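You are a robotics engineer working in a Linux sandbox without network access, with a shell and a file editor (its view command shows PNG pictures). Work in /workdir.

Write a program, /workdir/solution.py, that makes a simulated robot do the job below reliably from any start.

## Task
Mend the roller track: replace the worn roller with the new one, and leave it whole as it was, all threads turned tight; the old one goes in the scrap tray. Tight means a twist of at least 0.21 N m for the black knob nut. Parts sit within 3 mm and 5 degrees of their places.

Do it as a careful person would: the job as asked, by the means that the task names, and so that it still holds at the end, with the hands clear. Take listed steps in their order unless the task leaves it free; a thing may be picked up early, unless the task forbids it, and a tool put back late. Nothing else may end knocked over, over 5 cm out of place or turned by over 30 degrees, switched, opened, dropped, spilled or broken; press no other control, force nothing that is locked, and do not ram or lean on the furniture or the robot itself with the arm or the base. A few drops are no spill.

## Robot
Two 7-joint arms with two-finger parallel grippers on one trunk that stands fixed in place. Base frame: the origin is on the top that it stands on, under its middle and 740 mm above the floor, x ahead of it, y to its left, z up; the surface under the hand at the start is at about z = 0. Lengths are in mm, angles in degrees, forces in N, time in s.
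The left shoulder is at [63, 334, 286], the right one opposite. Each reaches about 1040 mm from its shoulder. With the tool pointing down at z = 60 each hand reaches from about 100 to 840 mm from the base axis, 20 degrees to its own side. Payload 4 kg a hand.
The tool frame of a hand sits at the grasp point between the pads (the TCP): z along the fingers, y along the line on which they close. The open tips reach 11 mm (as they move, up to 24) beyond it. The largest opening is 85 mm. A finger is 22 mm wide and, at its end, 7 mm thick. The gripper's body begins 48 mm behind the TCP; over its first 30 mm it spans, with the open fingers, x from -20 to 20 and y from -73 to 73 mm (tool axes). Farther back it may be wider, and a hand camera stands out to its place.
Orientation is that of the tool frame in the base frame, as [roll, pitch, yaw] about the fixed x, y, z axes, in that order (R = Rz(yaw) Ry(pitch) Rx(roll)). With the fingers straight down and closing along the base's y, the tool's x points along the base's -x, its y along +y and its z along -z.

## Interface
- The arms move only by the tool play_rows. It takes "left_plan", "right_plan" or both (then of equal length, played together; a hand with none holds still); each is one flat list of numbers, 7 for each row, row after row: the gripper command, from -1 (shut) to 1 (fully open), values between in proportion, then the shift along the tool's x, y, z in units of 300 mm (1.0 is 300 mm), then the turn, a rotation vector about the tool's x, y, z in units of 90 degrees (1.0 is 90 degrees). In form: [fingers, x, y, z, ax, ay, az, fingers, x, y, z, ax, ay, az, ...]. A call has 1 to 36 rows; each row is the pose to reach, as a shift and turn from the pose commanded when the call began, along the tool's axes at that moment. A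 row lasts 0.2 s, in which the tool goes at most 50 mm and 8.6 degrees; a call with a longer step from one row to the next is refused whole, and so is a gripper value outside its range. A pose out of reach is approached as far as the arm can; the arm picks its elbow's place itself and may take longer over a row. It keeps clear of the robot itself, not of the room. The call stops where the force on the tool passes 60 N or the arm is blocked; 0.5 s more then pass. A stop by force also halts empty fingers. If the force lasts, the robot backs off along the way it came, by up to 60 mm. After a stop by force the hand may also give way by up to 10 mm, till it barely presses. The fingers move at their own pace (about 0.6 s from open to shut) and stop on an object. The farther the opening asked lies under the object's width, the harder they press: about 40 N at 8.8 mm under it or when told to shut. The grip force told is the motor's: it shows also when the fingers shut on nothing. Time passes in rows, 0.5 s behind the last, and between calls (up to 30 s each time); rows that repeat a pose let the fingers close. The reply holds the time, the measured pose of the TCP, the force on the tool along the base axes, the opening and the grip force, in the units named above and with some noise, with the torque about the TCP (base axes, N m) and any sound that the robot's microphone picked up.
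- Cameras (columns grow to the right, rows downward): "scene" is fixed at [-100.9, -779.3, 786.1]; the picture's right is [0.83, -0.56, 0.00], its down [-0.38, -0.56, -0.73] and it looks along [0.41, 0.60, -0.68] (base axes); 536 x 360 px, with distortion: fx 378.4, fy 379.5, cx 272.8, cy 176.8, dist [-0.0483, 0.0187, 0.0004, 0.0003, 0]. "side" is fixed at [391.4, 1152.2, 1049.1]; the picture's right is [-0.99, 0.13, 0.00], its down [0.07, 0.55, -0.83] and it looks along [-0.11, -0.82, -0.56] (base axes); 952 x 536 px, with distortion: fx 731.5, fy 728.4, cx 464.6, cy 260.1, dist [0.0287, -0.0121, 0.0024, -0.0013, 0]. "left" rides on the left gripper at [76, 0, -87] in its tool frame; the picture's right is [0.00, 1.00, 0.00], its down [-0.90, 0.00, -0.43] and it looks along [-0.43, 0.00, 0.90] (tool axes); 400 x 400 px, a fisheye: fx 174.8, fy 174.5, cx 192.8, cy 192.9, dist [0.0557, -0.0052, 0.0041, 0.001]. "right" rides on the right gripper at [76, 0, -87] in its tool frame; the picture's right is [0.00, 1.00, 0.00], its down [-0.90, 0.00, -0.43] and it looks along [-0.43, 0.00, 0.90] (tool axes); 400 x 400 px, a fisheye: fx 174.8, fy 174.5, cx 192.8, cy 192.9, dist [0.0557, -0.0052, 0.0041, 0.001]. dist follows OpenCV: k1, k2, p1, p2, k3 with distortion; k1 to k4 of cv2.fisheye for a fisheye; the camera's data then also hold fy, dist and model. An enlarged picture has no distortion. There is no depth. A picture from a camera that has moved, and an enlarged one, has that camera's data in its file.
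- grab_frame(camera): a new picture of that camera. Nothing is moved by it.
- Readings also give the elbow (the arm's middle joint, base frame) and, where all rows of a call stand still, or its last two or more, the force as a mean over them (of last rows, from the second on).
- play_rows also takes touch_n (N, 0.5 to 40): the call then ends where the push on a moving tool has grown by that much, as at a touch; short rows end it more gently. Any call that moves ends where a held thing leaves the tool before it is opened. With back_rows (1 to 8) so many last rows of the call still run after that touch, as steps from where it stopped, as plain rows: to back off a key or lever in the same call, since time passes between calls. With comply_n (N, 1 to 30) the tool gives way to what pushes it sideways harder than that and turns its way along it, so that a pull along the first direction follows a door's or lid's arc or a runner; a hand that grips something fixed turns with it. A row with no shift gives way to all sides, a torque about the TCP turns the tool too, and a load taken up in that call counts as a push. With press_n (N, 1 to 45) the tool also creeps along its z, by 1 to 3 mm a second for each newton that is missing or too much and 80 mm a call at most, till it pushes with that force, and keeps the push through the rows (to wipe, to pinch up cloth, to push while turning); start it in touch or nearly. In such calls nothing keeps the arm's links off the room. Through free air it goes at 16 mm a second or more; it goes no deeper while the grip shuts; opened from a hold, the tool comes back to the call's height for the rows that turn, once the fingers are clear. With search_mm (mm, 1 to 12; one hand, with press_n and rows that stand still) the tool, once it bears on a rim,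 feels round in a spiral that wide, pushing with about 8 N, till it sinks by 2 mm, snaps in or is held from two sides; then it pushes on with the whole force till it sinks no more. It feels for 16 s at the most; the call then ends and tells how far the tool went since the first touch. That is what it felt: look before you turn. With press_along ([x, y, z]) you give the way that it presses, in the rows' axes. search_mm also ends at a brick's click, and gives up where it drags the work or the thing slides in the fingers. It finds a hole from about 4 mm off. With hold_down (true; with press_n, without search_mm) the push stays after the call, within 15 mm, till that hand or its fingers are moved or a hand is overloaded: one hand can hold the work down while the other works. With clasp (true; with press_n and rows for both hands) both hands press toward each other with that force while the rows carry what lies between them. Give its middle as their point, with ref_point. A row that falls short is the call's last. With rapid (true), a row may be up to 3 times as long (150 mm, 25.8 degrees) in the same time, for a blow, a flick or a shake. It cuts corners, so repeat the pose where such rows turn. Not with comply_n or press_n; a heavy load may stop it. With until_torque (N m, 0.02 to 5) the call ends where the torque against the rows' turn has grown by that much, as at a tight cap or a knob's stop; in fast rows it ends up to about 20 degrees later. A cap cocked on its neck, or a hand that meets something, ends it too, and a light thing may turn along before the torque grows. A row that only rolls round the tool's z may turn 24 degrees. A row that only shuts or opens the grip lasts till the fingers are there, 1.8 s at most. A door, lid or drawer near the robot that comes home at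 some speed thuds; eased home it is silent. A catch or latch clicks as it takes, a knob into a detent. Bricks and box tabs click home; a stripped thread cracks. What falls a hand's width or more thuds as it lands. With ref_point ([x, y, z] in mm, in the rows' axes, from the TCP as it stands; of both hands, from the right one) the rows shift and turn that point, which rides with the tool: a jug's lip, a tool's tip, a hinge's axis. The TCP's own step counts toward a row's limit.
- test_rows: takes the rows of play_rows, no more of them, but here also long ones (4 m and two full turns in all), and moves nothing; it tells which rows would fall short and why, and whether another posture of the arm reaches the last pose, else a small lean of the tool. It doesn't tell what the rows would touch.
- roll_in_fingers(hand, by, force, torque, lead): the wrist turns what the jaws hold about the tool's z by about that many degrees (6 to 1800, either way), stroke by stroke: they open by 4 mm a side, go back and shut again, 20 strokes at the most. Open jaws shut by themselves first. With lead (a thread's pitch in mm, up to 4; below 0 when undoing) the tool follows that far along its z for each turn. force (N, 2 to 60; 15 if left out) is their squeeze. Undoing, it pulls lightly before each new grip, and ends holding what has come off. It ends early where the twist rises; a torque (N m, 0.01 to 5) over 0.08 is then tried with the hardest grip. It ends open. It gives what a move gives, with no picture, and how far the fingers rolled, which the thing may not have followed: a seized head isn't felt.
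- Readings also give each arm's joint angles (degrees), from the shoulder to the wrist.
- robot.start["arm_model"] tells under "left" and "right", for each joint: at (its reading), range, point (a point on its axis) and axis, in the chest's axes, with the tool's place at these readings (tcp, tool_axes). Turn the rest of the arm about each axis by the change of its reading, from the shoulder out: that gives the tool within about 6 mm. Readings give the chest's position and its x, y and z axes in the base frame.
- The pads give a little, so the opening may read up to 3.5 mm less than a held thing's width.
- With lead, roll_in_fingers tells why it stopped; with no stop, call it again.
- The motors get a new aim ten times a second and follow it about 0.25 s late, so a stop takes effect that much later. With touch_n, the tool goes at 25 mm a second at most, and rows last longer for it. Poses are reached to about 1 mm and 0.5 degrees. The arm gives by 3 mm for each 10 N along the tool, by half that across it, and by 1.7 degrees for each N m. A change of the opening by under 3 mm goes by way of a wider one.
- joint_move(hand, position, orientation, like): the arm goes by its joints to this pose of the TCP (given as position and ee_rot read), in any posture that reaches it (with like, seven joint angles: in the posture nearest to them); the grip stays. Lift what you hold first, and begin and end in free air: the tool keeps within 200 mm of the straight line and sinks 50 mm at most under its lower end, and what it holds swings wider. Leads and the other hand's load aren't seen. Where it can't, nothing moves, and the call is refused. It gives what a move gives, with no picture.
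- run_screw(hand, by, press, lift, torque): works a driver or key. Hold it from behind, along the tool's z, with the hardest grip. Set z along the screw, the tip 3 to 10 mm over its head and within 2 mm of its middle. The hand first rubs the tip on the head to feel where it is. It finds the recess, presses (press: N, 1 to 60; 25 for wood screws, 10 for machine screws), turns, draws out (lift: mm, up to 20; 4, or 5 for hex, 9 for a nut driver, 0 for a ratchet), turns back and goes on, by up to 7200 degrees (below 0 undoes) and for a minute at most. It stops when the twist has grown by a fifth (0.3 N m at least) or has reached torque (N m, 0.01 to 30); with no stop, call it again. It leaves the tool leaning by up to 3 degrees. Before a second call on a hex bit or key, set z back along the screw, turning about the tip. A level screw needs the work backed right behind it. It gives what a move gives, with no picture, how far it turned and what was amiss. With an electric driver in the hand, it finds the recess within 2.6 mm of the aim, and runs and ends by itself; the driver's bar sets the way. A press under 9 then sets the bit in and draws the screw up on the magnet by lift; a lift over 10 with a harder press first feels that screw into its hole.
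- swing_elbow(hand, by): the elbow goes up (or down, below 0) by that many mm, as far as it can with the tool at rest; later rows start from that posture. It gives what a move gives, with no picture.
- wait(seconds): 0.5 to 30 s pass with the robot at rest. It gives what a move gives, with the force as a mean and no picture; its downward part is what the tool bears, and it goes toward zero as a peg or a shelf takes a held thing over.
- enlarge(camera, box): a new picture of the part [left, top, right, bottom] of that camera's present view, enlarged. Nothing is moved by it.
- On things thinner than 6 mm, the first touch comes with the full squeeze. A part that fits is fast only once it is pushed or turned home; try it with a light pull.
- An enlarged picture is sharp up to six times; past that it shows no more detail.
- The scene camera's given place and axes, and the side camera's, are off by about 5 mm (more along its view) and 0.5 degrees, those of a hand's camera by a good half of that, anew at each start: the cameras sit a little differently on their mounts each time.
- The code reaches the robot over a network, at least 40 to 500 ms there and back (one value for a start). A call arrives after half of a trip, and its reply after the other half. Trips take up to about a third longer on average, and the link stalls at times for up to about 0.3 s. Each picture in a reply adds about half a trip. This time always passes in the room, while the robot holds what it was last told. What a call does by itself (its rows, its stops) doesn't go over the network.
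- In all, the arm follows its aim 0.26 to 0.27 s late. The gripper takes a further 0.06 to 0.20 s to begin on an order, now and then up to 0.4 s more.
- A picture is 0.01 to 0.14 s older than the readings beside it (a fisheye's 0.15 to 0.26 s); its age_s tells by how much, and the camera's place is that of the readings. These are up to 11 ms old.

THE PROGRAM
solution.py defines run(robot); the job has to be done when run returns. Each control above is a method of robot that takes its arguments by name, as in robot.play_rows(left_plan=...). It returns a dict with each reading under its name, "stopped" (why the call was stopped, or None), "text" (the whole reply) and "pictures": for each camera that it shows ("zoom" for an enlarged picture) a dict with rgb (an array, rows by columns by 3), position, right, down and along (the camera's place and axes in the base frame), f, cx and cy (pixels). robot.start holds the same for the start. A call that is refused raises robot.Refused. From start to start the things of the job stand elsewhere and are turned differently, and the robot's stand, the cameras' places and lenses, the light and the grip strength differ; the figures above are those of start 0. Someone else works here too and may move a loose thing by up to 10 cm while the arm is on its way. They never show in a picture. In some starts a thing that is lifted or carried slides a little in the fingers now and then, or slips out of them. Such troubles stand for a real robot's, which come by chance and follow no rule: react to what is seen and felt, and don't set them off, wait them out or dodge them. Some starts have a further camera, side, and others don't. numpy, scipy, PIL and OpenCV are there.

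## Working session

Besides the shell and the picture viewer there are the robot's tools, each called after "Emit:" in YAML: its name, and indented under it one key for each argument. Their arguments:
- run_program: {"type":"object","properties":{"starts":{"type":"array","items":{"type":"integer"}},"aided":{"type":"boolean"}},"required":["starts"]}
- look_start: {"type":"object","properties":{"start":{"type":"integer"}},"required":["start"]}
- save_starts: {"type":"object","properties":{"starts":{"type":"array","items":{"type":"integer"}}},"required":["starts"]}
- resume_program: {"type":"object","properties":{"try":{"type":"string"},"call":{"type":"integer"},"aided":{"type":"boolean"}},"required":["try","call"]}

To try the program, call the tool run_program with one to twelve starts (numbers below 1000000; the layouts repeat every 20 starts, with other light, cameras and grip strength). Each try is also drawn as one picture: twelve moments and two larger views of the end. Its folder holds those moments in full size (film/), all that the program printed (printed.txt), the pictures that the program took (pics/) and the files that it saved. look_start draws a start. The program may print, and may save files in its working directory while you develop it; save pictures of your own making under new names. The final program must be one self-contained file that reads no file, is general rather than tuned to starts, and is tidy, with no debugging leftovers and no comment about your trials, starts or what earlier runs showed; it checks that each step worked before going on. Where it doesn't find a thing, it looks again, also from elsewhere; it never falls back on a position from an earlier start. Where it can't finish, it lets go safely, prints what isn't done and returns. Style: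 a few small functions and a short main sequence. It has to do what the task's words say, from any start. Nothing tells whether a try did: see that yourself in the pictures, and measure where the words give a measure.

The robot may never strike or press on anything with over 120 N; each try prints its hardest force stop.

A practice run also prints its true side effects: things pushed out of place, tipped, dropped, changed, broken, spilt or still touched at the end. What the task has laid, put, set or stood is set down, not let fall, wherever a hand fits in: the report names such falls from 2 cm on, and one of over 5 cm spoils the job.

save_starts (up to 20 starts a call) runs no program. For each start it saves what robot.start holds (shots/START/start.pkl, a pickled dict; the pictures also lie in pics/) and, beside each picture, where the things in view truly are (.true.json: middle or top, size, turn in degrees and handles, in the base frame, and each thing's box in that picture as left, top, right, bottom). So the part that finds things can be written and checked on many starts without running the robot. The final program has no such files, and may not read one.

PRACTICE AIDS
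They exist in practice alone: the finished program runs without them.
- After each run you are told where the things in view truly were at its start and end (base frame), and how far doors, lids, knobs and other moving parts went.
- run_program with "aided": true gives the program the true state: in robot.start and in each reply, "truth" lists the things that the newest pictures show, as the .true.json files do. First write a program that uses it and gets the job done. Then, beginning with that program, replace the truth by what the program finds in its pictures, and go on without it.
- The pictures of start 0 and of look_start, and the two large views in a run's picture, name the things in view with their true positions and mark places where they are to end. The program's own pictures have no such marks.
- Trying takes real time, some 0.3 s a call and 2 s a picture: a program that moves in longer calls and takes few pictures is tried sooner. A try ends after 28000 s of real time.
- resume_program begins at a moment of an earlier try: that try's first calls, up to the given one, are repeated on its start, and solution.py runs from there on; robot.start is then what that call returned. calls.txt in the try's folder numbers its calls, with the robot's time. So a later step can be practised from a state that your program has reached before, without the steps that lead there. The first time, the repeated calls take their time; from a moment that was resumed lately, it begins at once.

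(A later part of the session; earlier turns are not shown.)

View /workdir/dev/m_left.png

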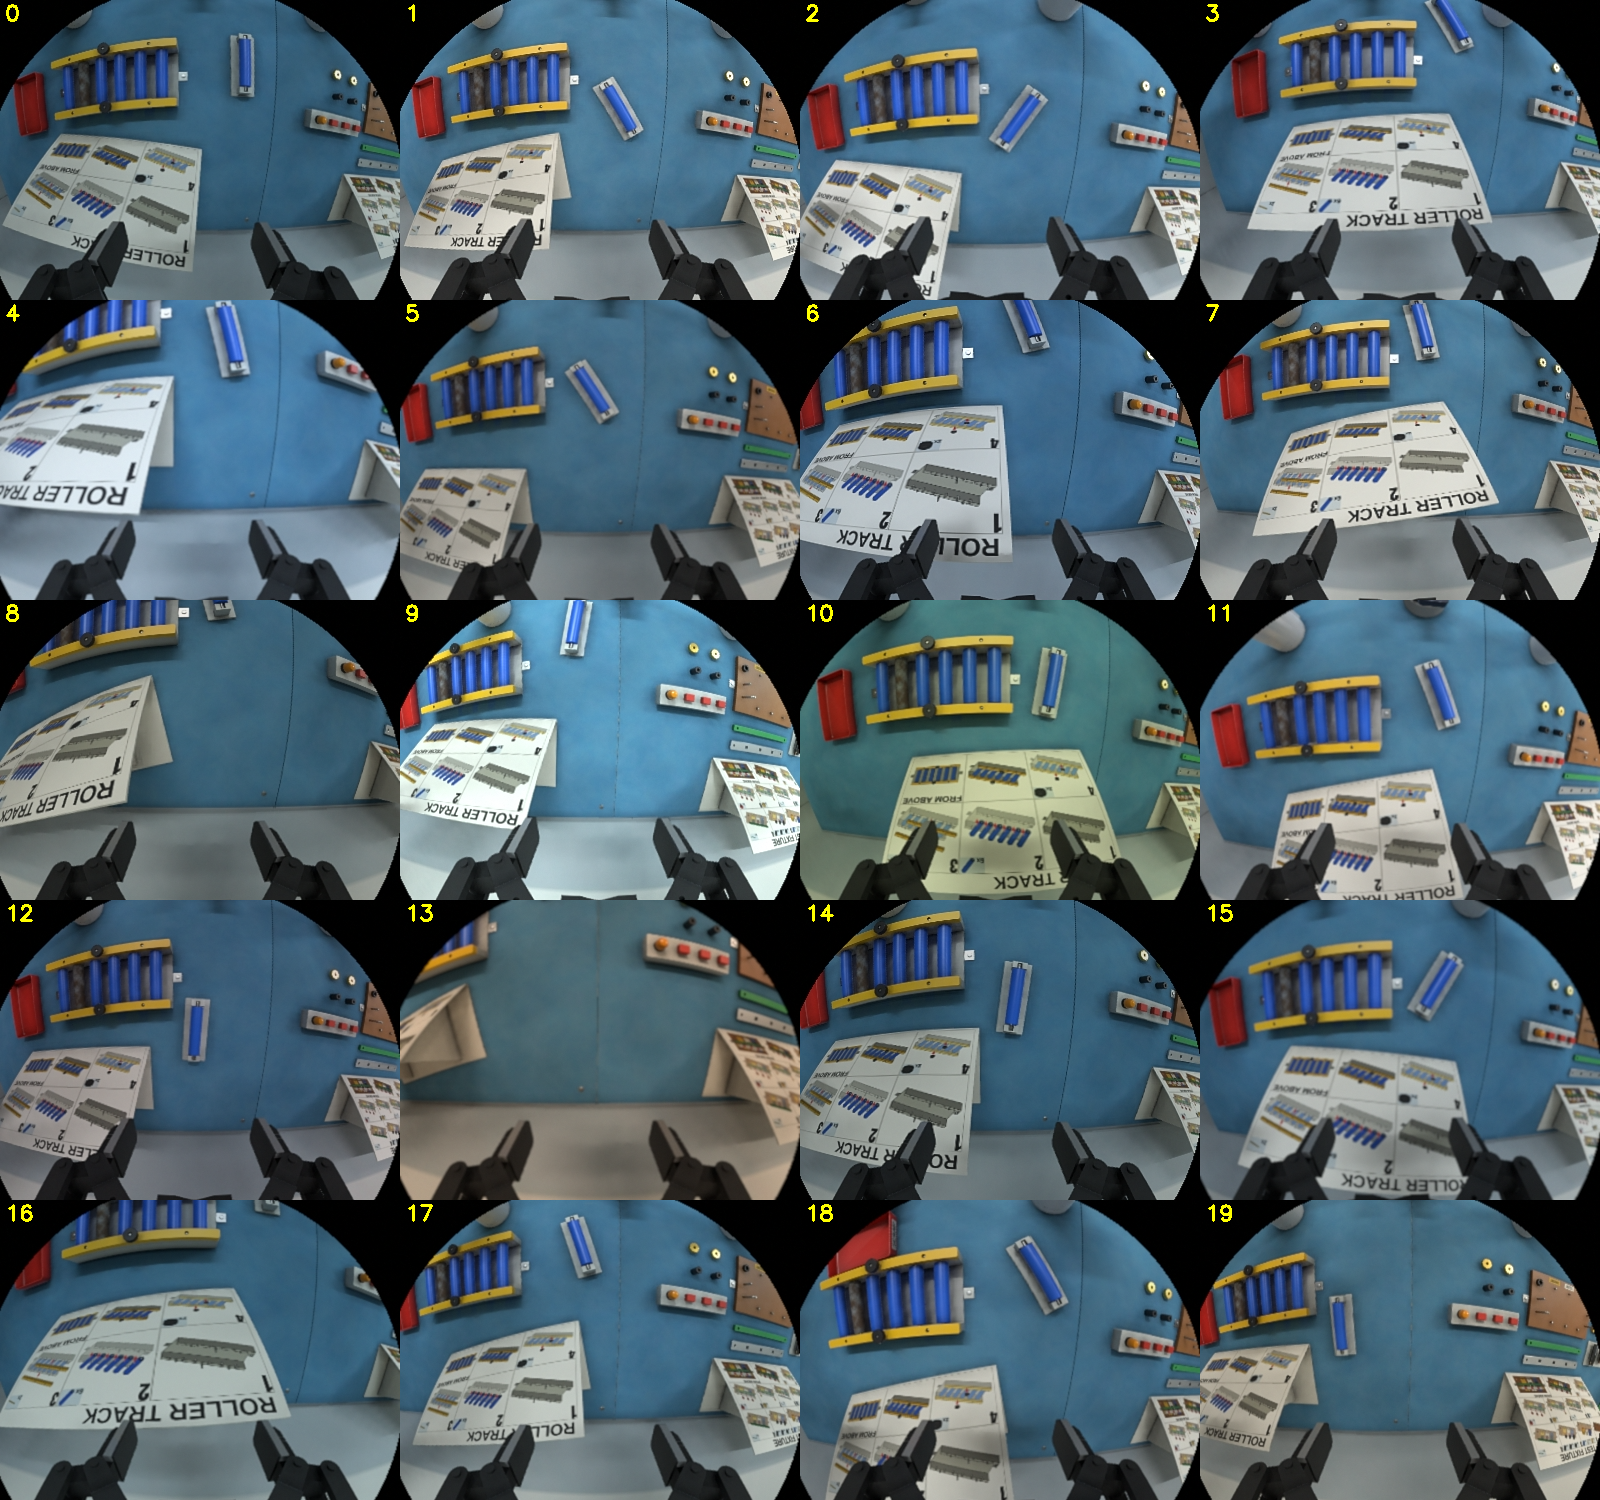

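View /workdir/dev/m_scene.png

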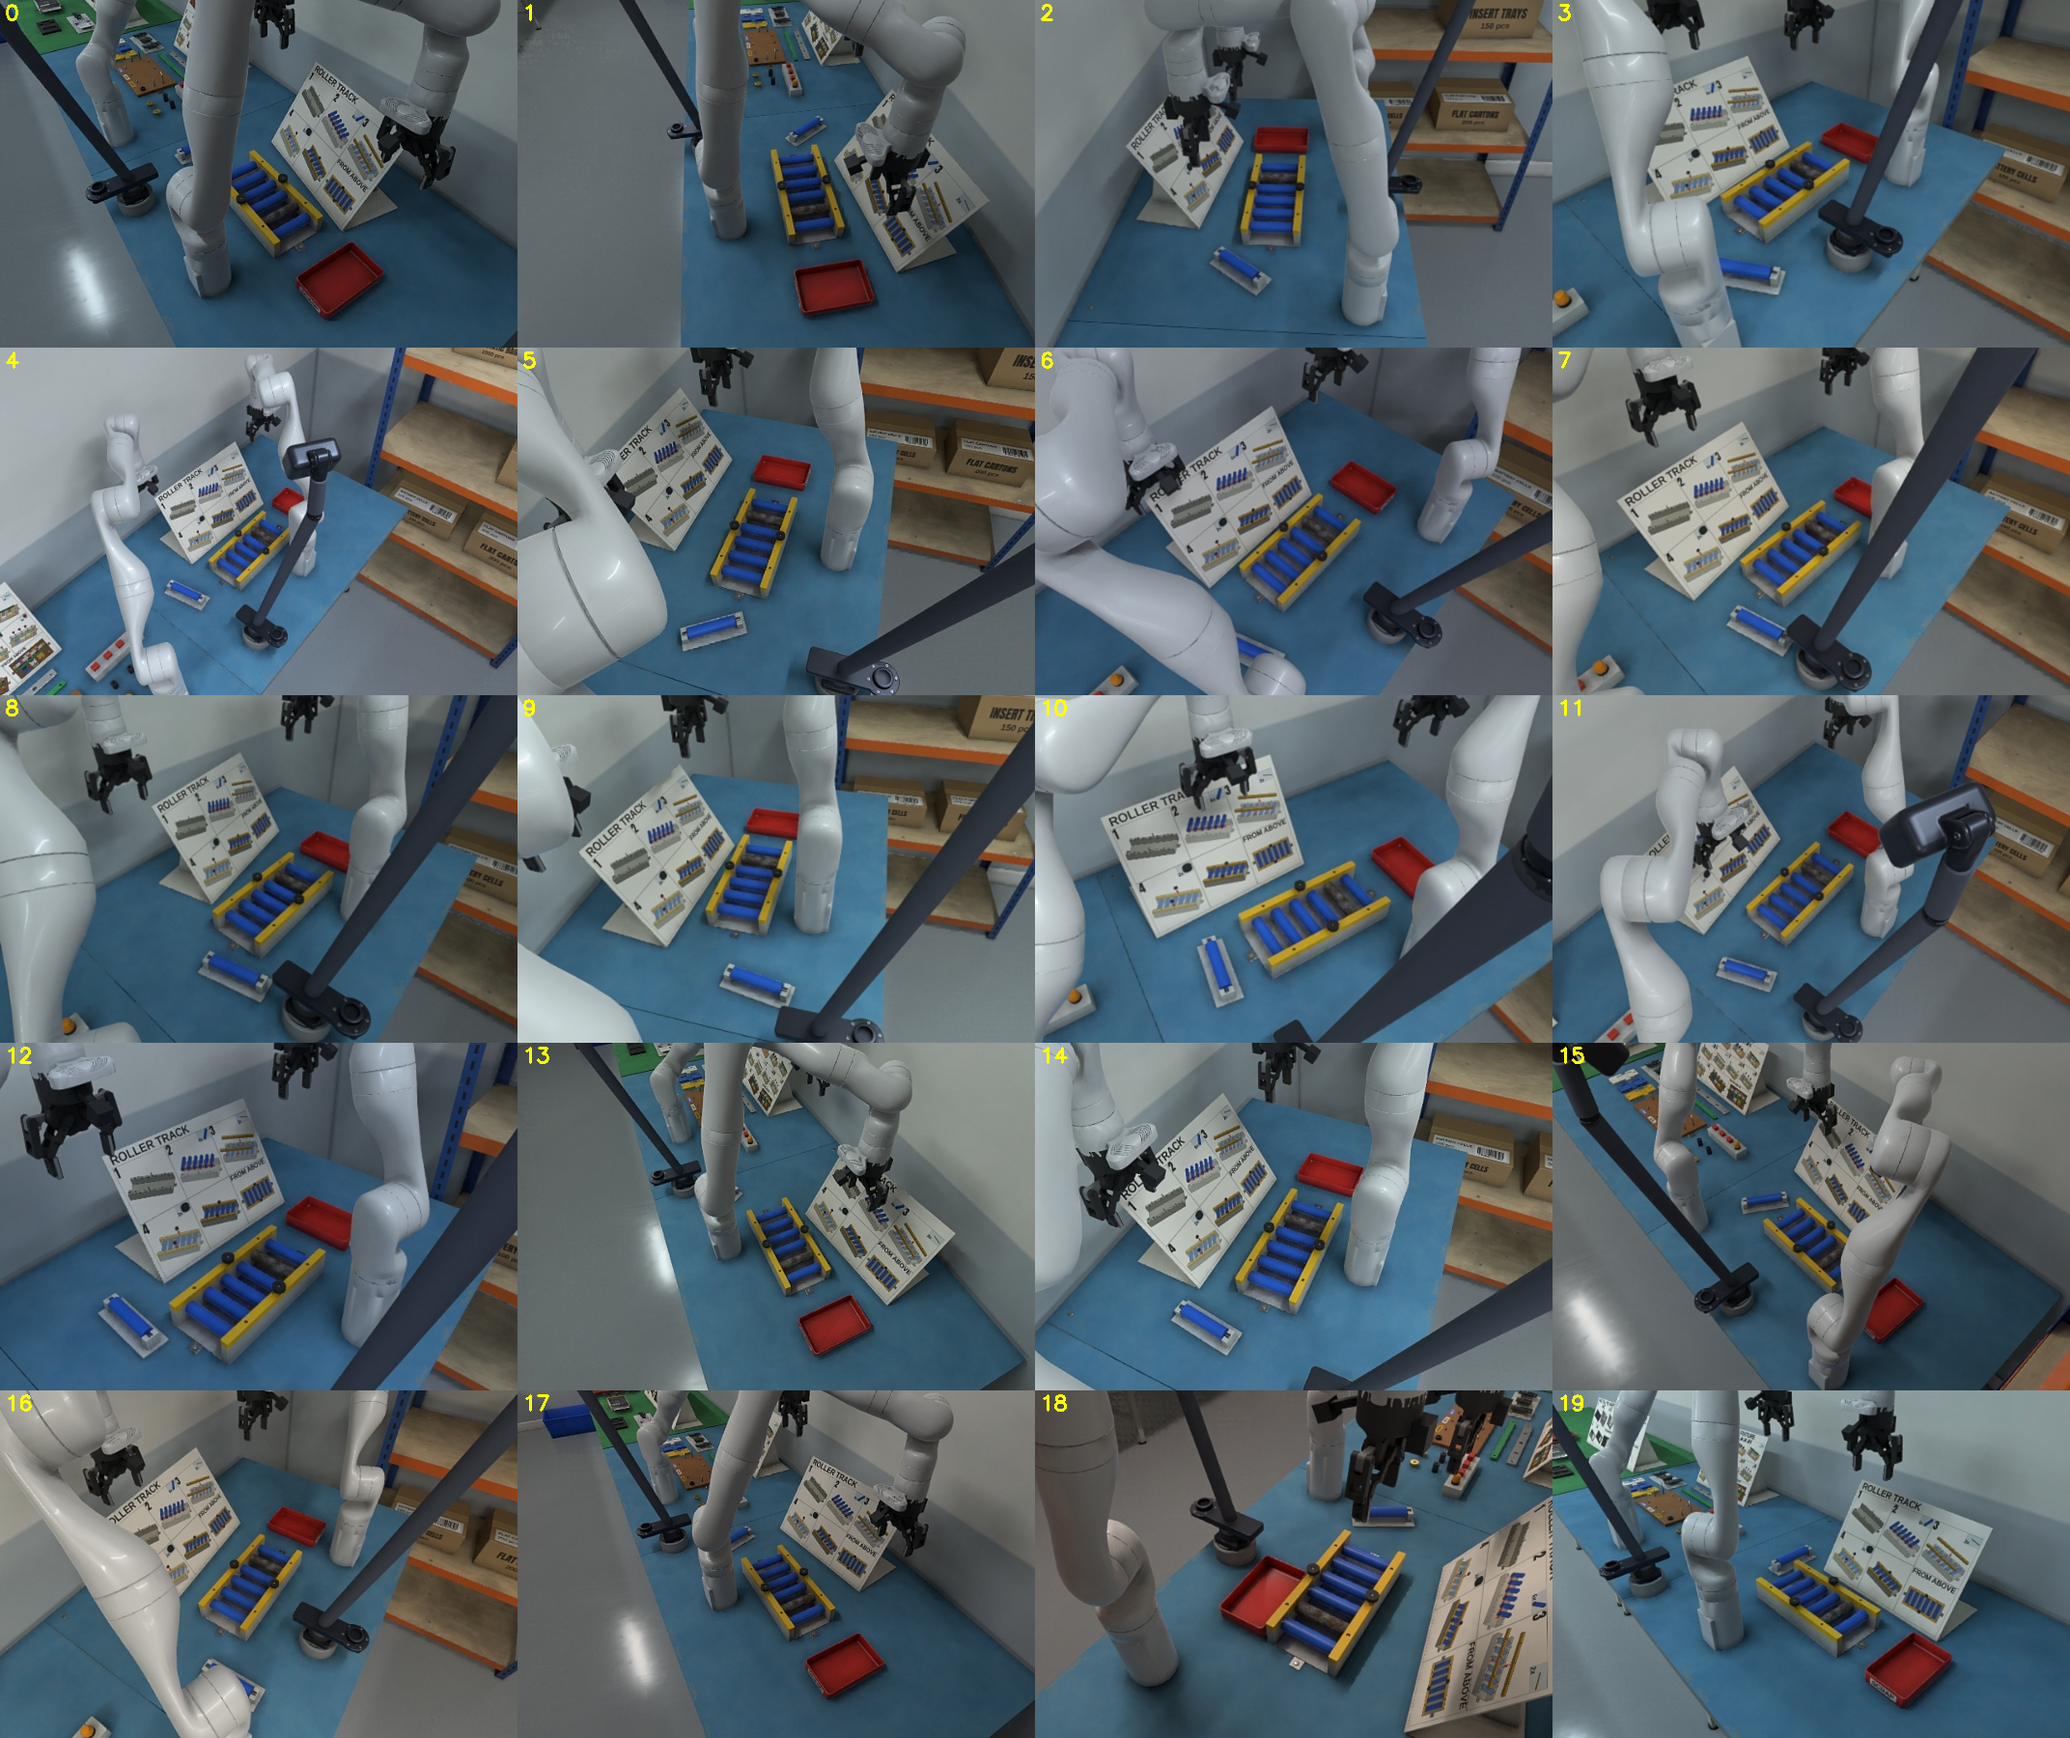

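```bash
cd /workdir; cat > dev/base.py <<'E'
import numpy as np, cv2, pickle
from scipy.spatial.transform import Rotation as Rot

def down(yaw=0.0):
    return Rot.from_euler('xyz',[180,0,180+yaw],degrees=True).as_matrix()

class Arm:
    def __init__(s, robot, name):
        s.robot, s.name = robot, name
        s.r = robot.start
        s.grip = 1.0
    @property
    def p(s): return np.array(s.r[s.name+'_position'],float)
    @property
    def R(s): return Rot.from_euler('xyz',s.r[s.name+'_ee_rot'],degrees=True).as_matrix()
    @property
    def gap(s): return s.r[s.name+'_finger_gap']
    def show(s,tag=''):
        r=s.r;n=s.name
        print(tag,'t',r['time_s'],r[n+'_position'],r[n+'_ee_rot'],'F',r[n+'_contact_force'],'T',r[n+'_ft_torque'],'gap',r[n+'_finger_gap'],r[n+'_grasp_force'],'J',r[n+'_joint angles'],r.get('stopped'))
    def play(s, rows, **kw):
        s.r = s.robot.play_rows(**{s.name+'_plan':[float(v) for r in rows for v in r]}, **kw)
        return s.r
    def rows(s,p,R,step=40,rstep=8):
        d=s.R.T@(np.array(p,float)-s.p); rv=Rot.from_matrix(s.R.T@R).as_rotvec(degrees=True)
        n=int(max(1,np.ceil(np.linalg.norm(d)/step),np.ceil(np.linalg.norm(rv)/rstep)))
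        return [[s.grip,*(d*k/n/300),*(rv*k/n/90)] for k in range(1,n+1)]
    def move(s,p,R=None,step=40,hold=0,**kw):
        R=s.R if R is None else R
        while True:
            rows=s.rows(p,R,step)
            last=len(rows)+hold<=36
            s.play(rows+[rows[-1]]*hold if last else rows[:30],**kw)
            if last or s.r['stopped']: return s.r
    def fingers(s,gap,n=1):
        s.grip=float(np.clip(gap/42.5-1,-1,1))
        return s.play([[s.grip,0,0,0,0,0,0]]*n)
def save(name,pic):
    cv2.imwrite(name+'.png',pic['rgb'][:,:,::-1]); pickle.dump(pic,open(name+'.pkl','wb'))
E
cat dev/base.py > solution.py; cat >> solution.py <<'E'
def run(robot):
    L=Arm(robot,'left');R=Arm(robot,'right')
    L.move([400,250,378],down()); L.show()
    print(L.r['text']); print(L.r['pictures'].keys())
    R.move([400,-214,330],down()); R.show()
    save('a0',robot.grab_frame(camera='right')['pictures']['right'])
    z=robot.enlarge(camera='right',box=[60,100,330,300]); print(z['text'])
    print({k:(v if k!='rgb' else v.shape) for k,v in z['pictures']['zoom'].items()})
    save('a1',z['pictures']['zoom'])
    R.move([330,-214,200],down()); R.show()
    save('a2',robot.grab_frame(camera='right')['pictures']['right'])
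    for i,b in enumerate([[60,110,200,230],[130,110,270,230],[60,30,200,160],[150,30,290,160]]):
        save(f'b{i}',robot.enlarge(camera='right',box=b)['pictures']['zoom'])
    R.move([300,-400,250],down()); R.show()
    save('c0',robot.enlarge(camera='side',box=[370,220,500,360])['pictures']['zoom'])
    save('c1',robot.enlarge(camera='side',box=[410,360,520,430])['pictures']['zoom'])
    save('c2',robot.enlarge(camera='scene',box=[270,60,430,250])['pictures']['zoom'])
    save('c3',robot.enlarge(camera='scene',box=[230,150,340,270])['pictures']['zoom'])
E
```

```text
(no output)
```

Emit:
run_program:
  starts: [0]
  aided: true

```text
start 0: the program ran to its end; ended at 17 s after 15 calls; force stops 0; side effects: none; picture: runs/002_start0/film.png
truly, at the start (base frame, mm): roller middle [290.0, -85.0, 36.0], turned -90.0 degrees; roller middle [290.0, -135.0, 36.0], turned -90.0 degrees; roller middle [290.0, -185.0, 36.0], turned -90.0 degrees; roller middle [290.0, -235.0, 36.0], turned -90.0 degrees; roller middle [256.0, 106.0, 28.0], turned -89.0 degrees; roller middle [290.0, -335.0, 36.0], turned -90.0 degrees; guide rail middle [222.0, -210.0, 54.0], turned -90.0 degrees; guide rail middle [358.0, -210.0, 54.0], turned -90.0 degrees; black knob nut middle [222.0, -210.0, 70.0], turned -90.0 degrees; black knob nut middle [358.0, -210.0, 70.0], turned -90.0 degrees; worn roller middle [290.0, -285.0, 36.0], turned -90.0 degrees; scrap tray top [300.0, -510.0, 4.0], turned -90.0 degrees; scrap tray middle [300.0, -510.0, 18.0], turned -90.0 degrees; leaflet middle [537.0, -214.0, 133.0], turned -99.0 degrees; roller rest middle [256.0, 107.0, 17.0], turned -89.0 degrees
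truly, at the end (base frame, mm): roller middle [290.0, -85.0, 36.0], turned -90.0 degrees; roller middle [290.0, -135.0, 36.0], turned -90.0 degrees; roller middle [290.0, -185.0, 36.0], turned -90.0 degrees; roller middle [290.0, -235.0, 36.0], turned -90.0 degrees; roller middle [256.0, 106.0, 28.0], turned -89.0 degrees; roller middle [290.0, -335.0, 36.0], turned -90.0 degrees; guide rail middle [222.0, -210.0, 54.0], turned -90.0 degrees; guide rail middle [358.0, -210.0, 54.0], turned -90.0 degrees; black knob nut middle [222.0, -210.0, 70.0], turned -90.0 degrees; black knob nut middle [358.0, -210.0, 70.0], turned -90.0 degrees; worn roller middle [290.0, -285.0, 36.0], turned -90.0 degrees; scrap tray top [300.0, -510.0, 4.0], turned -90.0 degrees; scrap tray middle [300.0, -510.0, 18.0], turned -90.0 degrees; leaflet middle [537.0, -214.0, 133.0], turned -99.0 degrees; signal lamp middle [370.0, 320.0, 45.0], turned -90.0 degrees; contact head middle [370.0, 370.0, 29.0], turned -90.0 degrees
 t 3.0 [399.6, 249.6, 378.2] [-180.0, 0.0, 180.0] F [0.0, -0.6, -0.5] T [0.0, 0.0, -0.03] gap 85.1 0.1 J [5.9, 5.0, -8.1, 88.1, 0.7, 86.9, 166.1] None
time_s: 3.0
left_position: [399.6, 249.6, 378.2]
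left_ee_rot: [-180.0, 0.0, 180.0]
left_contact_force: [0.0, -0.6, -0.5]
left_ft_torque: [0.0, 0.0, -0.03]
left_finger_gap: 85.1
left_grasp_force: 0.1
left_joint angles: [5.9, 5.0, -8.1, 88.1, 0.7, 86.9, 166.1]
left_elbow: [95.3, 331.5, 703.6]
right_position: [415.9, -512.4, 304.0]
right_ee_rot: [-180.0, 0.0, -180.0]
right_contact_force: [0.2, -0.9, 0.6]
right_ft_torque: [-0.01, 0.02, 0.02]
right_finger_gap: 85.5
right_grasp_force: 0.1
right_joint angles: [3.6, 14.8, 40.2, 93.0, -9.8, 75.8, -141.9]
right_elbow: [172.1, -331.7, 693.0]
left joints allow a turn about the tool's z of: [10.0, -340.0]
chest position: [-0.1, -0.2, 286.0]
chest axes: [[1.0, 0.0, 0.0], [0.0, 1.0, 0.0], [0.0, 0.0, 1.0]]
dict_keys([])
 t 6.5 [400.3, -214.2, 330.1] [-179.9, 0.1, -180.0] F [-0.3, -0.1, 0.0] T [0.03, -0.02, 0.01] gap 85.5 0.1 J [82.6, 18.2, 84.9, 96.4, -18.2, 82.3, -175.4] None
1.07 times; it has an f, cx and cy of its own
{'position': array([ 323.4, -214.7,  417.2]), 'right': array([ 6.e-04,  1.e+00, -7.e-04]), 'down': array([ 9.023e-01, -2.000e-04,  4.311e-01]), 'along': array([ 4.311e-01, -9.000e-04, -9.023e-01]), 'f': 186.3, 'cx': 194.9, 'cy': 186.6, 'age_s': 0.227, 'rgb': (400, 400, 3)}
 t 9.7 [329.4, -214.3, 199.9] [-180.0, 0.0, -180.0] F [-0.8, -0.5, 0.6] T [0.04, -0.01, 0.02] gap 85.5 0.1 J [91.5, 33.0, 99.6, 123.6, -35.7, 67.1, -154.4] None
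 t 14.6 [300.4, -399.7, 249.3] [179.7, 0.1, -180.0] F [0.2, 0.3, -0.8] T [-0.02, 0.02, 0.02] gap 85.5 0.0 J [84.6, 16.0, 120.4, 123.1, -15.4, 66.0, -136.8] None
```

```bash
cd /workdir; ls runs/002_start0 runs/002_start0/*/; cat runs/002_start0/calls.txt; cat > dev/mont.py <<'E'
import sys,cv2,numpy as np,os
out=sys.argv[1]; n=int(sys.argv[2]); size=int(sys.argv[3]); ims=[]
for f in sys.argv[4:]:
    im=cv2.imread(f); s=size/max(im.shape[:2]); im=cv2.resize(im,None,fx=s,fy=s,interpolation=cv2.INTER_CUBIC if s>1 else cv2.INTER_AREA)
    c=np.zeros((size,size,3),np.uint8); c[:im.shape[0],:im.shape[1]]=im[:size,:size]
    cv2.putText(c,'/'.join(f.split('/')[-2:])[-28:],(3,14),0,0.45,(0,255,255),1); ims.append(c)
while len(ims)%n: ims.append(np.zeros_like(ims[0]))
cv2.imwrite(out,np.vstack([np.hstack(ims[i:i+n]) for i in range(0,len(ims),n)]))
E
cd runs/002_start0; python3 ../../dev/mont.py ../../dev/m.png 3 600 a0.png a1.png a2.png b?.png c0.png c1.png c2.png c3.png
```

```text
runs/002_start0:
a0.pkl
a0.png
a1.pkl
a1.png
a2.pkl
a2.png
b0.pkl
b0.png
b1.pkl
b1.png
b2.pkl
b2.png
b3.pkl
b3.png
c0.pkl
c0.png
c1.pkl
c1.png
c2.pkl
c2.png
c3.pkl
c3.png
calls.txt
film
film.png
pics
printed.txt
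solution.py

runs/002_start0/film/:
00_0s.png
01_0s.png
02_7s.png
03_7s.png
04_7s.png
05_7s.png
06_12s.png
07_12s.png
08_12s.png
09_12s.png
10_17s.png
11_17s.png

runs/002_start0/pics/:
000_left.json
000_left.png
000_right.json
000_right.png
000_scene.json
000_scene.png
000_side.json
000_side.png
004_right.json
004_right.png
005_zoom.json
005_zoom.png
007_right.json
007_right.png
008_zoom.json
008_zoom.png
009_zoom.json
009_zoom.png
010_zoom.json
010_zoom.png
012_zoom.json
012_zoom.png
014_zoom.json
014_zoom.png
015_zoom.json
015_zoom.png
016_zoom.json
016_zoom.png
017_zoom.json
017_zoom.png
1 3.0 s play_rows
2 6.5 s play_rows
3 7.1 s grab_frame
4 7.7 s enlarge
5 9.7 s play_rows
6 10.1 s grab_frame
7 10.7 s enlarge
8 11.2 s enlarge
9 11.8 s enlarge
10 12.4 s enlarge
11 14.6 s play_rows
12 14.9 s enlarge
13 15.6 s enlarge
14 16.2 s enlarge
15 16.8 s enlarge
```

View /workdir/dev/m.png

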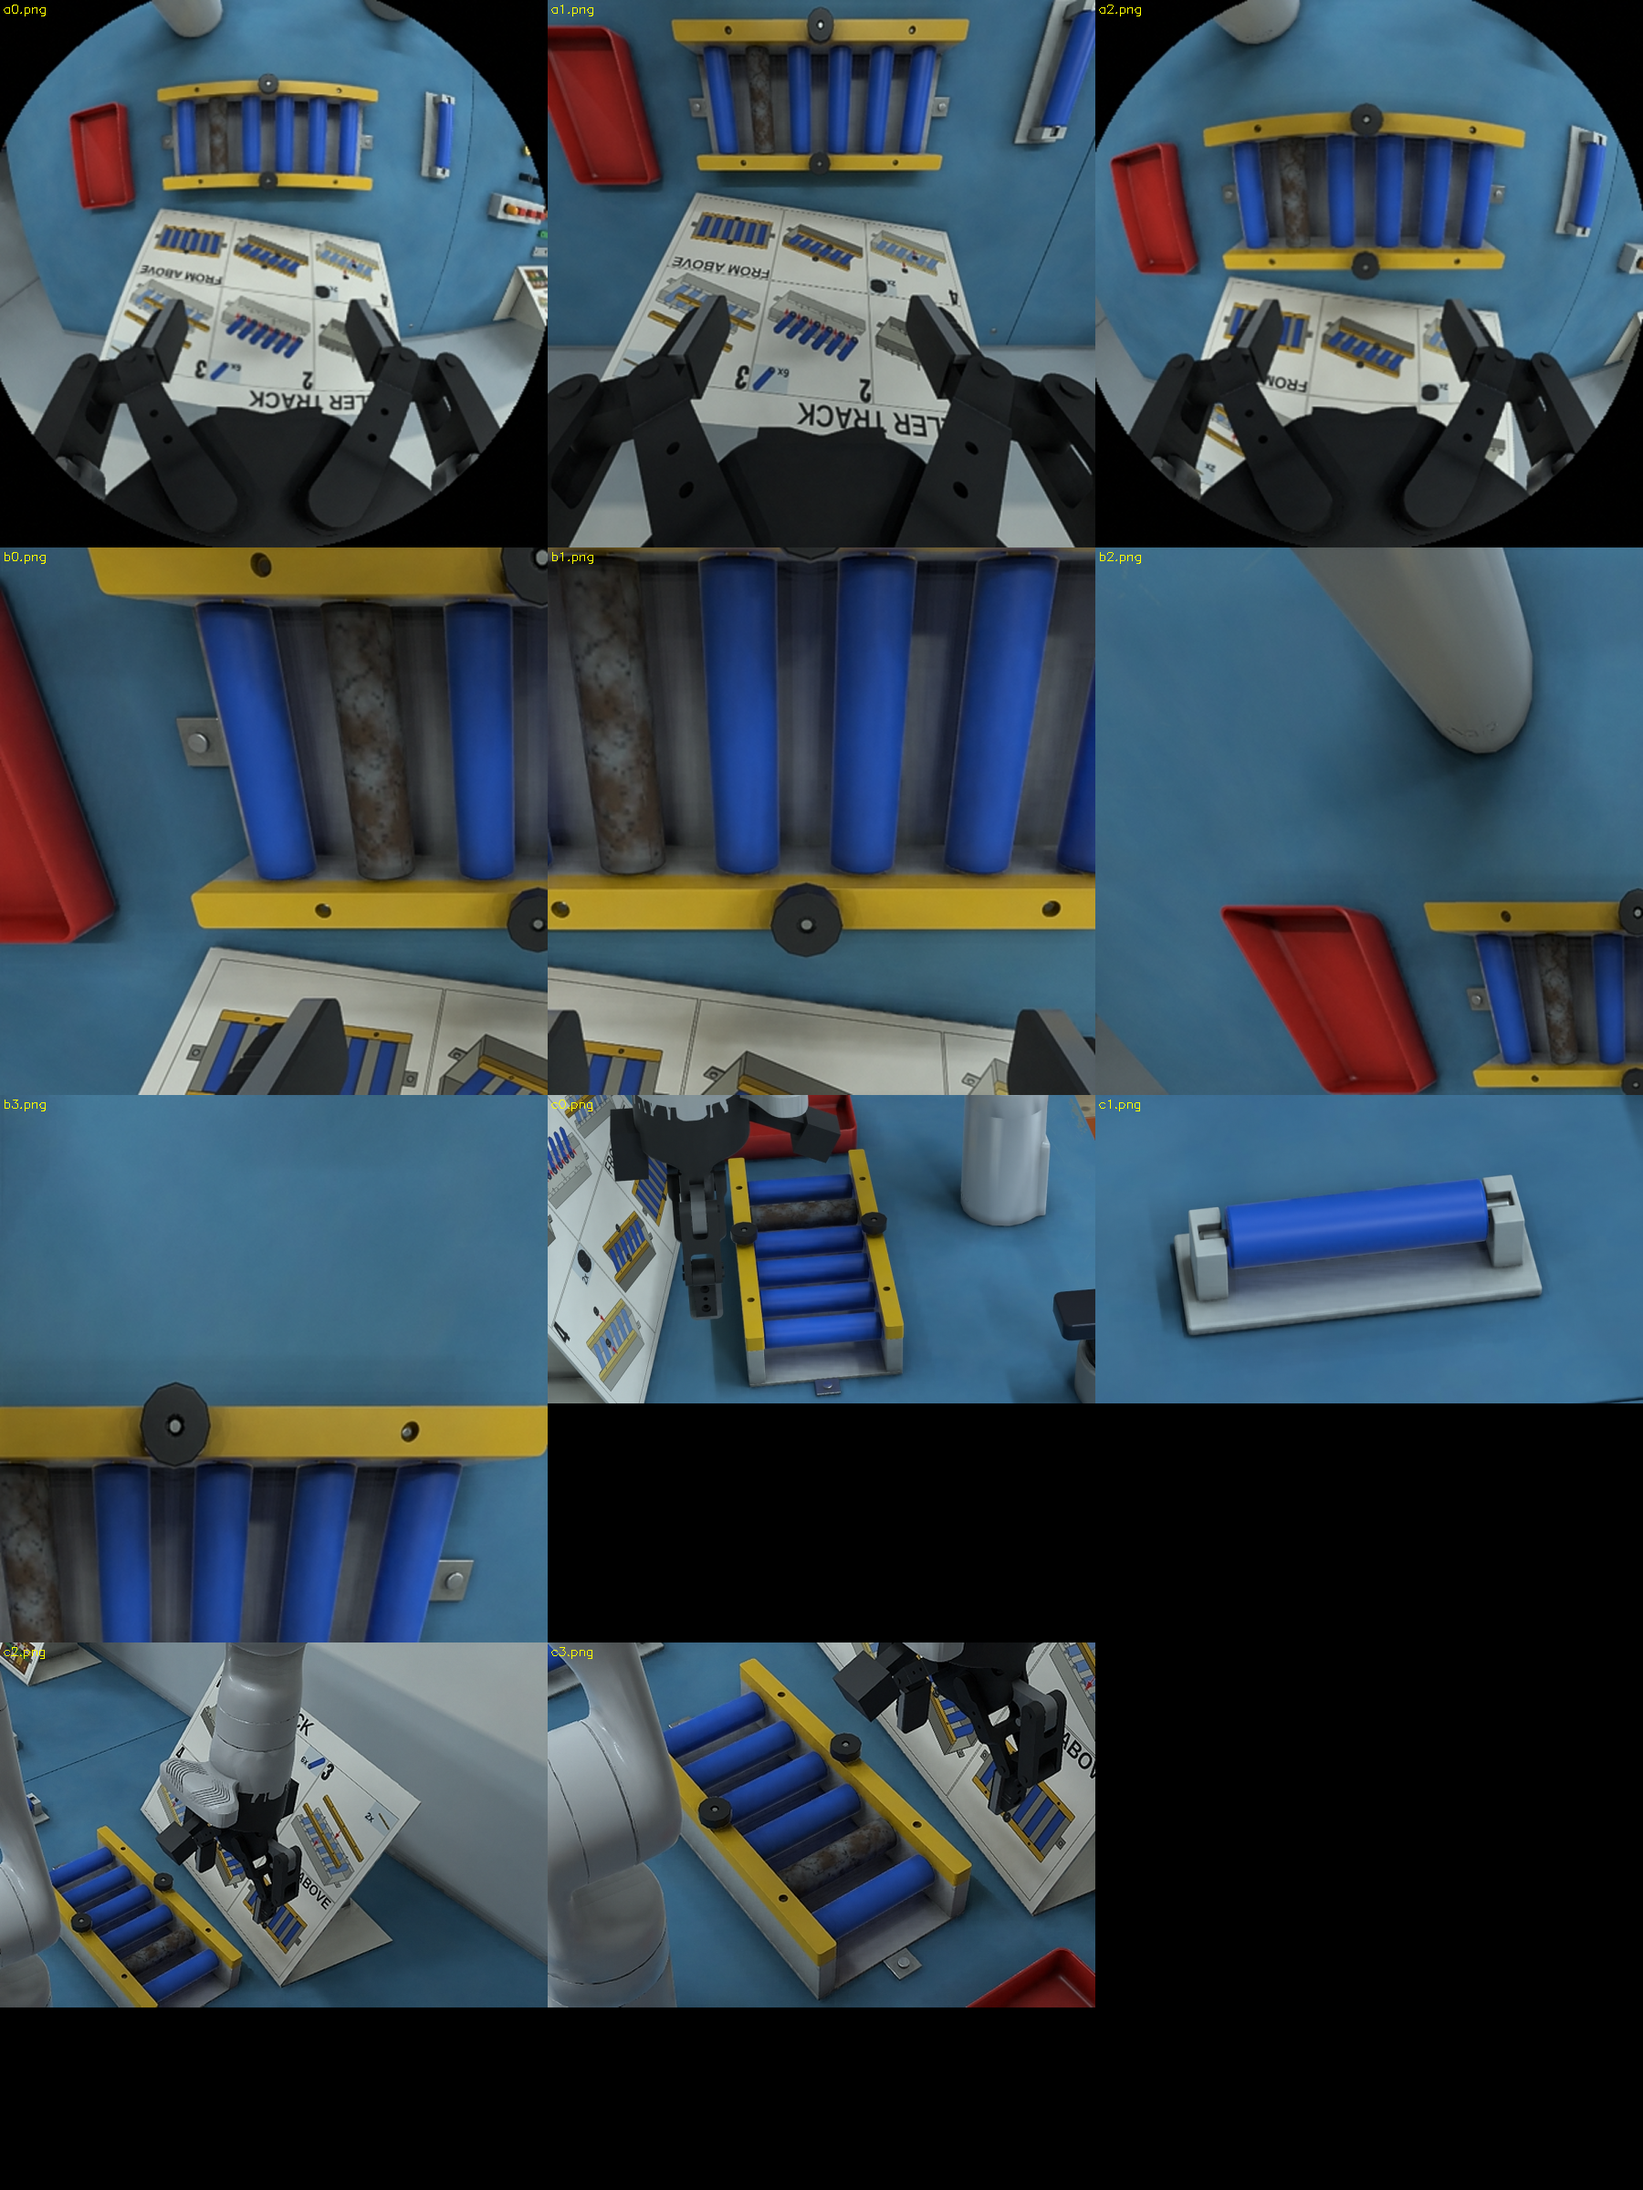

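```bash
cd /workdir; cat dev/base.py > solution.py; cat >> solution.py <<'E'
def proj(pic,P):
    d=np.array(P,float)-pic['position']; v=np.array([d@pic['right'],d@pic['down'],d@pic['along']])
    r=np.hypot(v[0],v[1]); th=np.arctan2(r,v[2]); k=pic['dist']
    t=th*(1+k[0]*th**2+k[1]*th**4+k[2]*th**6+k[3]*th**8)
    return pic['cx']+pic['f']*t*v[0]/r, pic['cy']+pic['fy']*t*v[1]/r
def run(robot):
    L=Arm(robot,'left');R=Arm(robot,'right')
    L.move([400,250,378],down()); L.show()
    Rt=Rot.from_euler('y',-25,degrees=True).as_matrix()@down(-9)
    R.move([370,-200,330],Rt); R.show()
    p=robot.grab_frame(camera='right')['pictures']['right']; save('a0',p)
    i=0
    for z,x in ((190,530),(70,470)):
      for y in (140,0,-140):
        P=[x+y*np.sin(np.radians(9)),-210+y,z]
        u,v=proj(p,P); print(u,v)
        save(f'b{i}',robot.enlarge(camera='right',box=[int(u-45),int(v-45),int(u+45),int(v+45)])['pictures']['zoom']); i+=1
E
```

```text
(no output)
```

Emit:
run_program:
  starts: [0]

```text
start 0: the program ran to its end; ended at 12 s after 9 calls; force stops 0; side effects: none; picture: runs/003_start0/film.png
truly, at the start (base frame, mm): roller middle [290.0, -85.0, 36.0], turned -90.0 degrees; roller middle [290.0, -135.0, 36.0], turned -90.0 degrees; roller middle [290.0, -185.0, 36.0], turned -90.0 degrees; roller middle [290.0, -235.0, 36.0], turned -90.0 degrees; roller middle [256.0, 106.0, 28.0], turned -89.0 degrees; roller middle [290.0, -335.0, 36.0], turned -90.0 degrees; guide rail middle [222.0, -210.0, 54.0], turned -90.0 degrees; guide rail middle [358.0, -210.0, 54.0], turned -90.0 degrees; black knob nut middle [222.0, -210.0, 70.0], turned -90.0 degrees; black knob nut middle [358.0, -210.0, 70.0], turned -90.0 degrees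; worn roller middle [290.0, -285.0, 36.0], turned -90.0 degrees; scrap tray top [300.0, -510.0, 4.0], turned -90.0 degrees; scrap tray middle [300.0, -510.0, 18.0], turned -90.0 degrees; leaflet middle [537.0, -214.0, 133.0], turned -99.0 degrees; roller rest middle [256.0, 107.0, 17.0], turned -89.0 degrees
truly, at the end (base frame, mm): roller middle [290.0, -85.0, 36.0], turned -90.0 degrees; roller middle [290.0, -135.0, 36.0], turned -90.0 degrees; roller middle [290.0, -185.0, 36.0], turned -90.0 degrees; roller middle [290.0, -235.0, 36.0], turned -90.0 degrees; roller middle [256.0, 106.0, 28.0], turned -89.0 degrees; roller middle [290.0, -335.0, 36.0], turned -90.0 degrees; guide rail middle [222.0, -210.0, 54.0], turned -90.0 degrees; guide rail middle [358.0, -210.0, 54.0], turned -90.0 degrees; black knob nut middle [222.0, -210.0, 70.0], turned -90.0 degrees; black knob nut middle [358.0, -210.0, 70.0], turned -90.0 degrees; worn roller middle [290.0, -285.0, 36.0], turned -90.0 degrees; scrap tray top [300.0, -510.0, 4.0], turned -90.0 degrees; leaflet middle [537.0, -214.0, 133.0], turned -99.0 degrees; signal lamp middle [370.0, 320.0, 45.0], turned -90.0 degrees; contact head middle [370.0, 370.0, 29.0], turned -90.0 degrees; contact head middle [370.0, 420.0, 29.0], turned -90.0 degrees
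 t 3.0 [399.6, 249.6, 378.2] [-180.0, 0.0, 180.0] F [0.0, -0.6, -0.5] T [0.0, 0.0, -0.03] gap 85.1 0.1 J [5.9, 5.0, -8.1, 88.1, 0.7, 86.9, 166.1] None
 t 7.4 [370.4, -200.3, 329.1] [176.2, 24.8, 170.2] F [0.4, -0.4, 0.5] T [-0.03, -0.06, -0.01] gap 85.5 0.0 J [-61.7, -35.2, -52.5, 116.2, -34.5, 63.3, -170.9] None
265.7009277317309 202.9034701548316
194.99724948113507 206.7931285902914
120.79664390377023 209.49449805220235
251.78600001607194 142.9290910078491
186.938553663699 142.98077351397905
120.66693007667685 146.96443081468686
```

```bash
cd /workdir; cd $(ls -d runs/* | tail -1); python3 ../../dev/mont.py ../../dev/m.png 3 450 b2.png b1.png b0.png b5.png b4.png b3.png; python3 -c "
import cv2; im=cv2.imread('../../dev/m.png'); h=450
import numpy as np
ims=[cv2.resize(cv2.imread(f'b{i}.png'),(480,480))[::-1,::-1] for i in range(6)]
cv2.imwrite('../../dev/m.png',np.vstack([np.hstack(ims[:3]),np.hstack(ims[3:])]))"
```

```text
(no output)
```

View /workdir/dev/m.png

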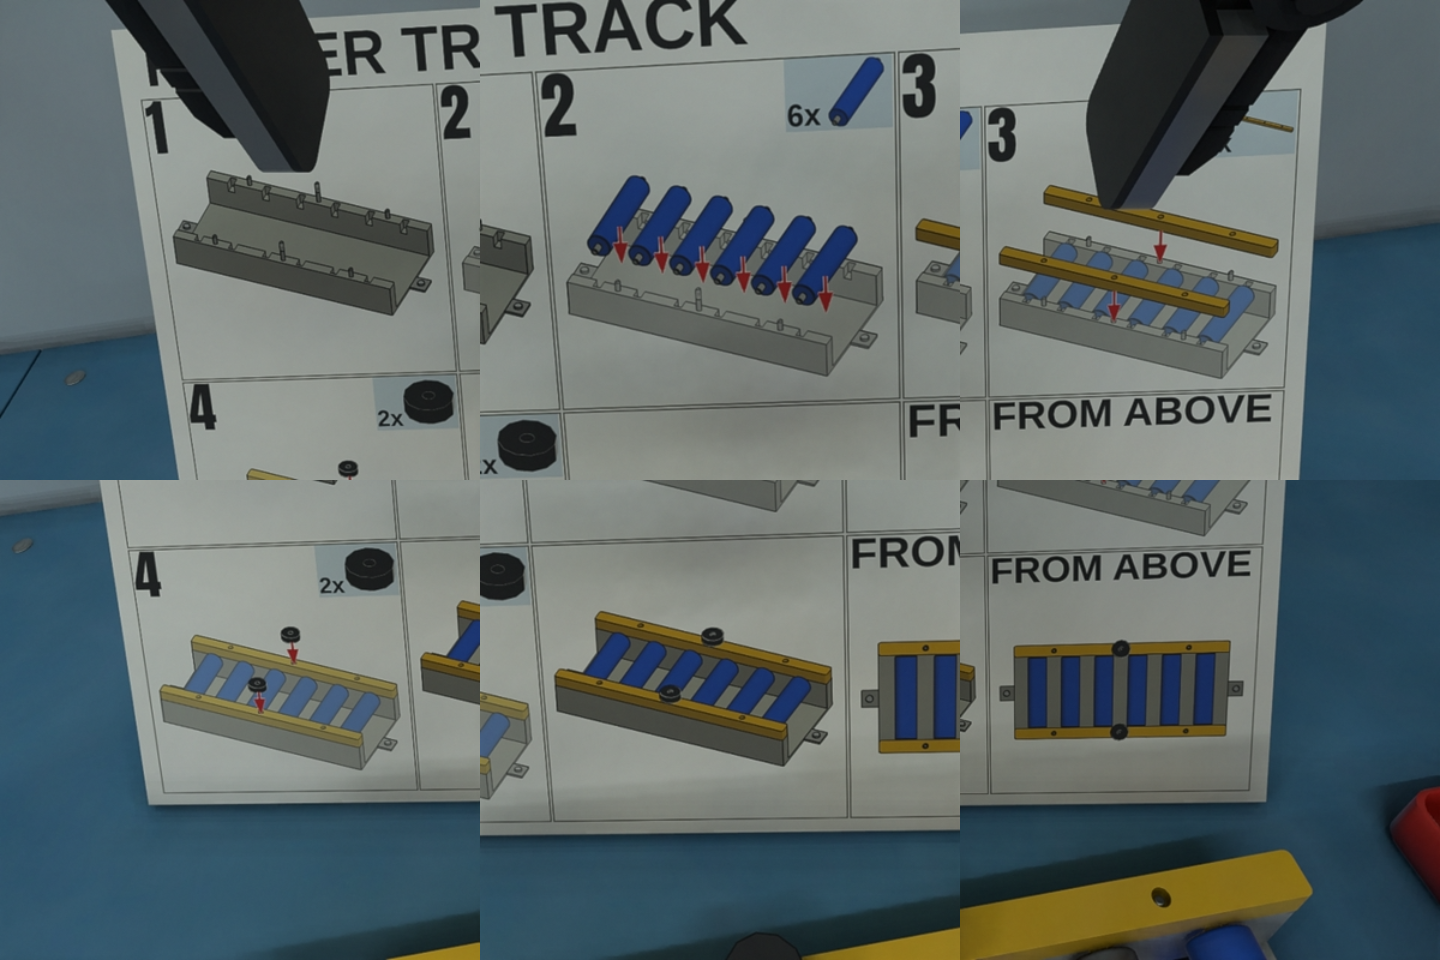

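```bash
cd /workdir; cat dev/base.py > solution.py; cat >> solution.py <<'E'
def proj(pic,P):
    d=np.array(P,float)-pic['position']; v=np.array([d@pic['right'],d@pic['down'],d@pic['along']])
    r=np.hypot(v[0],v[1]); th=np.arctan2(r,v[2]); k=pic['dist']
    t=th*(1+k[0]*th**2+k[1]*th**4+k[2]*th**6+k[3]*th**8)
    return pic['cx']+pic['f']*t*v[0]/r, pic['cy']+pic['fy']*t*v[1]/r
def zoom(robot,cam,P,h,name):
    p=robot.grab_frame(camera=cam)['pictures'][cam]
    u,v=proj(p,P)
    r=robot.enlarge(camera=cam,box=[int(u-h),int(v-h),int(u+h),int(v+h)])
    save(name,r['pictures']['zoom'])
    print([ (t['name'],t['centre'],t['yaw'],t['tilt']) for t in r.get('truth',[]) if 'knob' in t['name']])
def run(robot):
    L=Arm(robot,'left');R=Arm(robot,'right')
    K=np.array([358,-210,70.])
    L.move([358,-210,250],down(90)); L.show()
    L.fingers(50)
    L.move([358,-210,120],down(90),hold=1); L.show()
    zoom(robot,'left',K,33,'a0')
    L.move([358,-210,87],down(90),hold=1,touch_n=5); L.show()
    L.move([358,-210,87],down(90),hold=2); L.show()
    L.fingers(0); L.show()
    zoom(robot,'left',K,33,'a1')
    for i in range(6):
        L.play([[-1,0,0,0,0,0,-2/90]]*3); L.show('turn')
    L.fingers(40); L.move([358,-210,87],down(90),hold=2)
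    for i in range(8):
        L.r=robot.roll_in_fingers(hand='left',by=-360,force=20,lead=-1.0); L.show('roll'); print(L.r['text'].split('chest axes')[1][60:], L.r['text'][:200].split('time_s')[0])
        zoom(robot,'left',K,33,f'b{i}')
        if L.gap<30: break
    print(L.r['text'])
E
```

```text
(no output)
```

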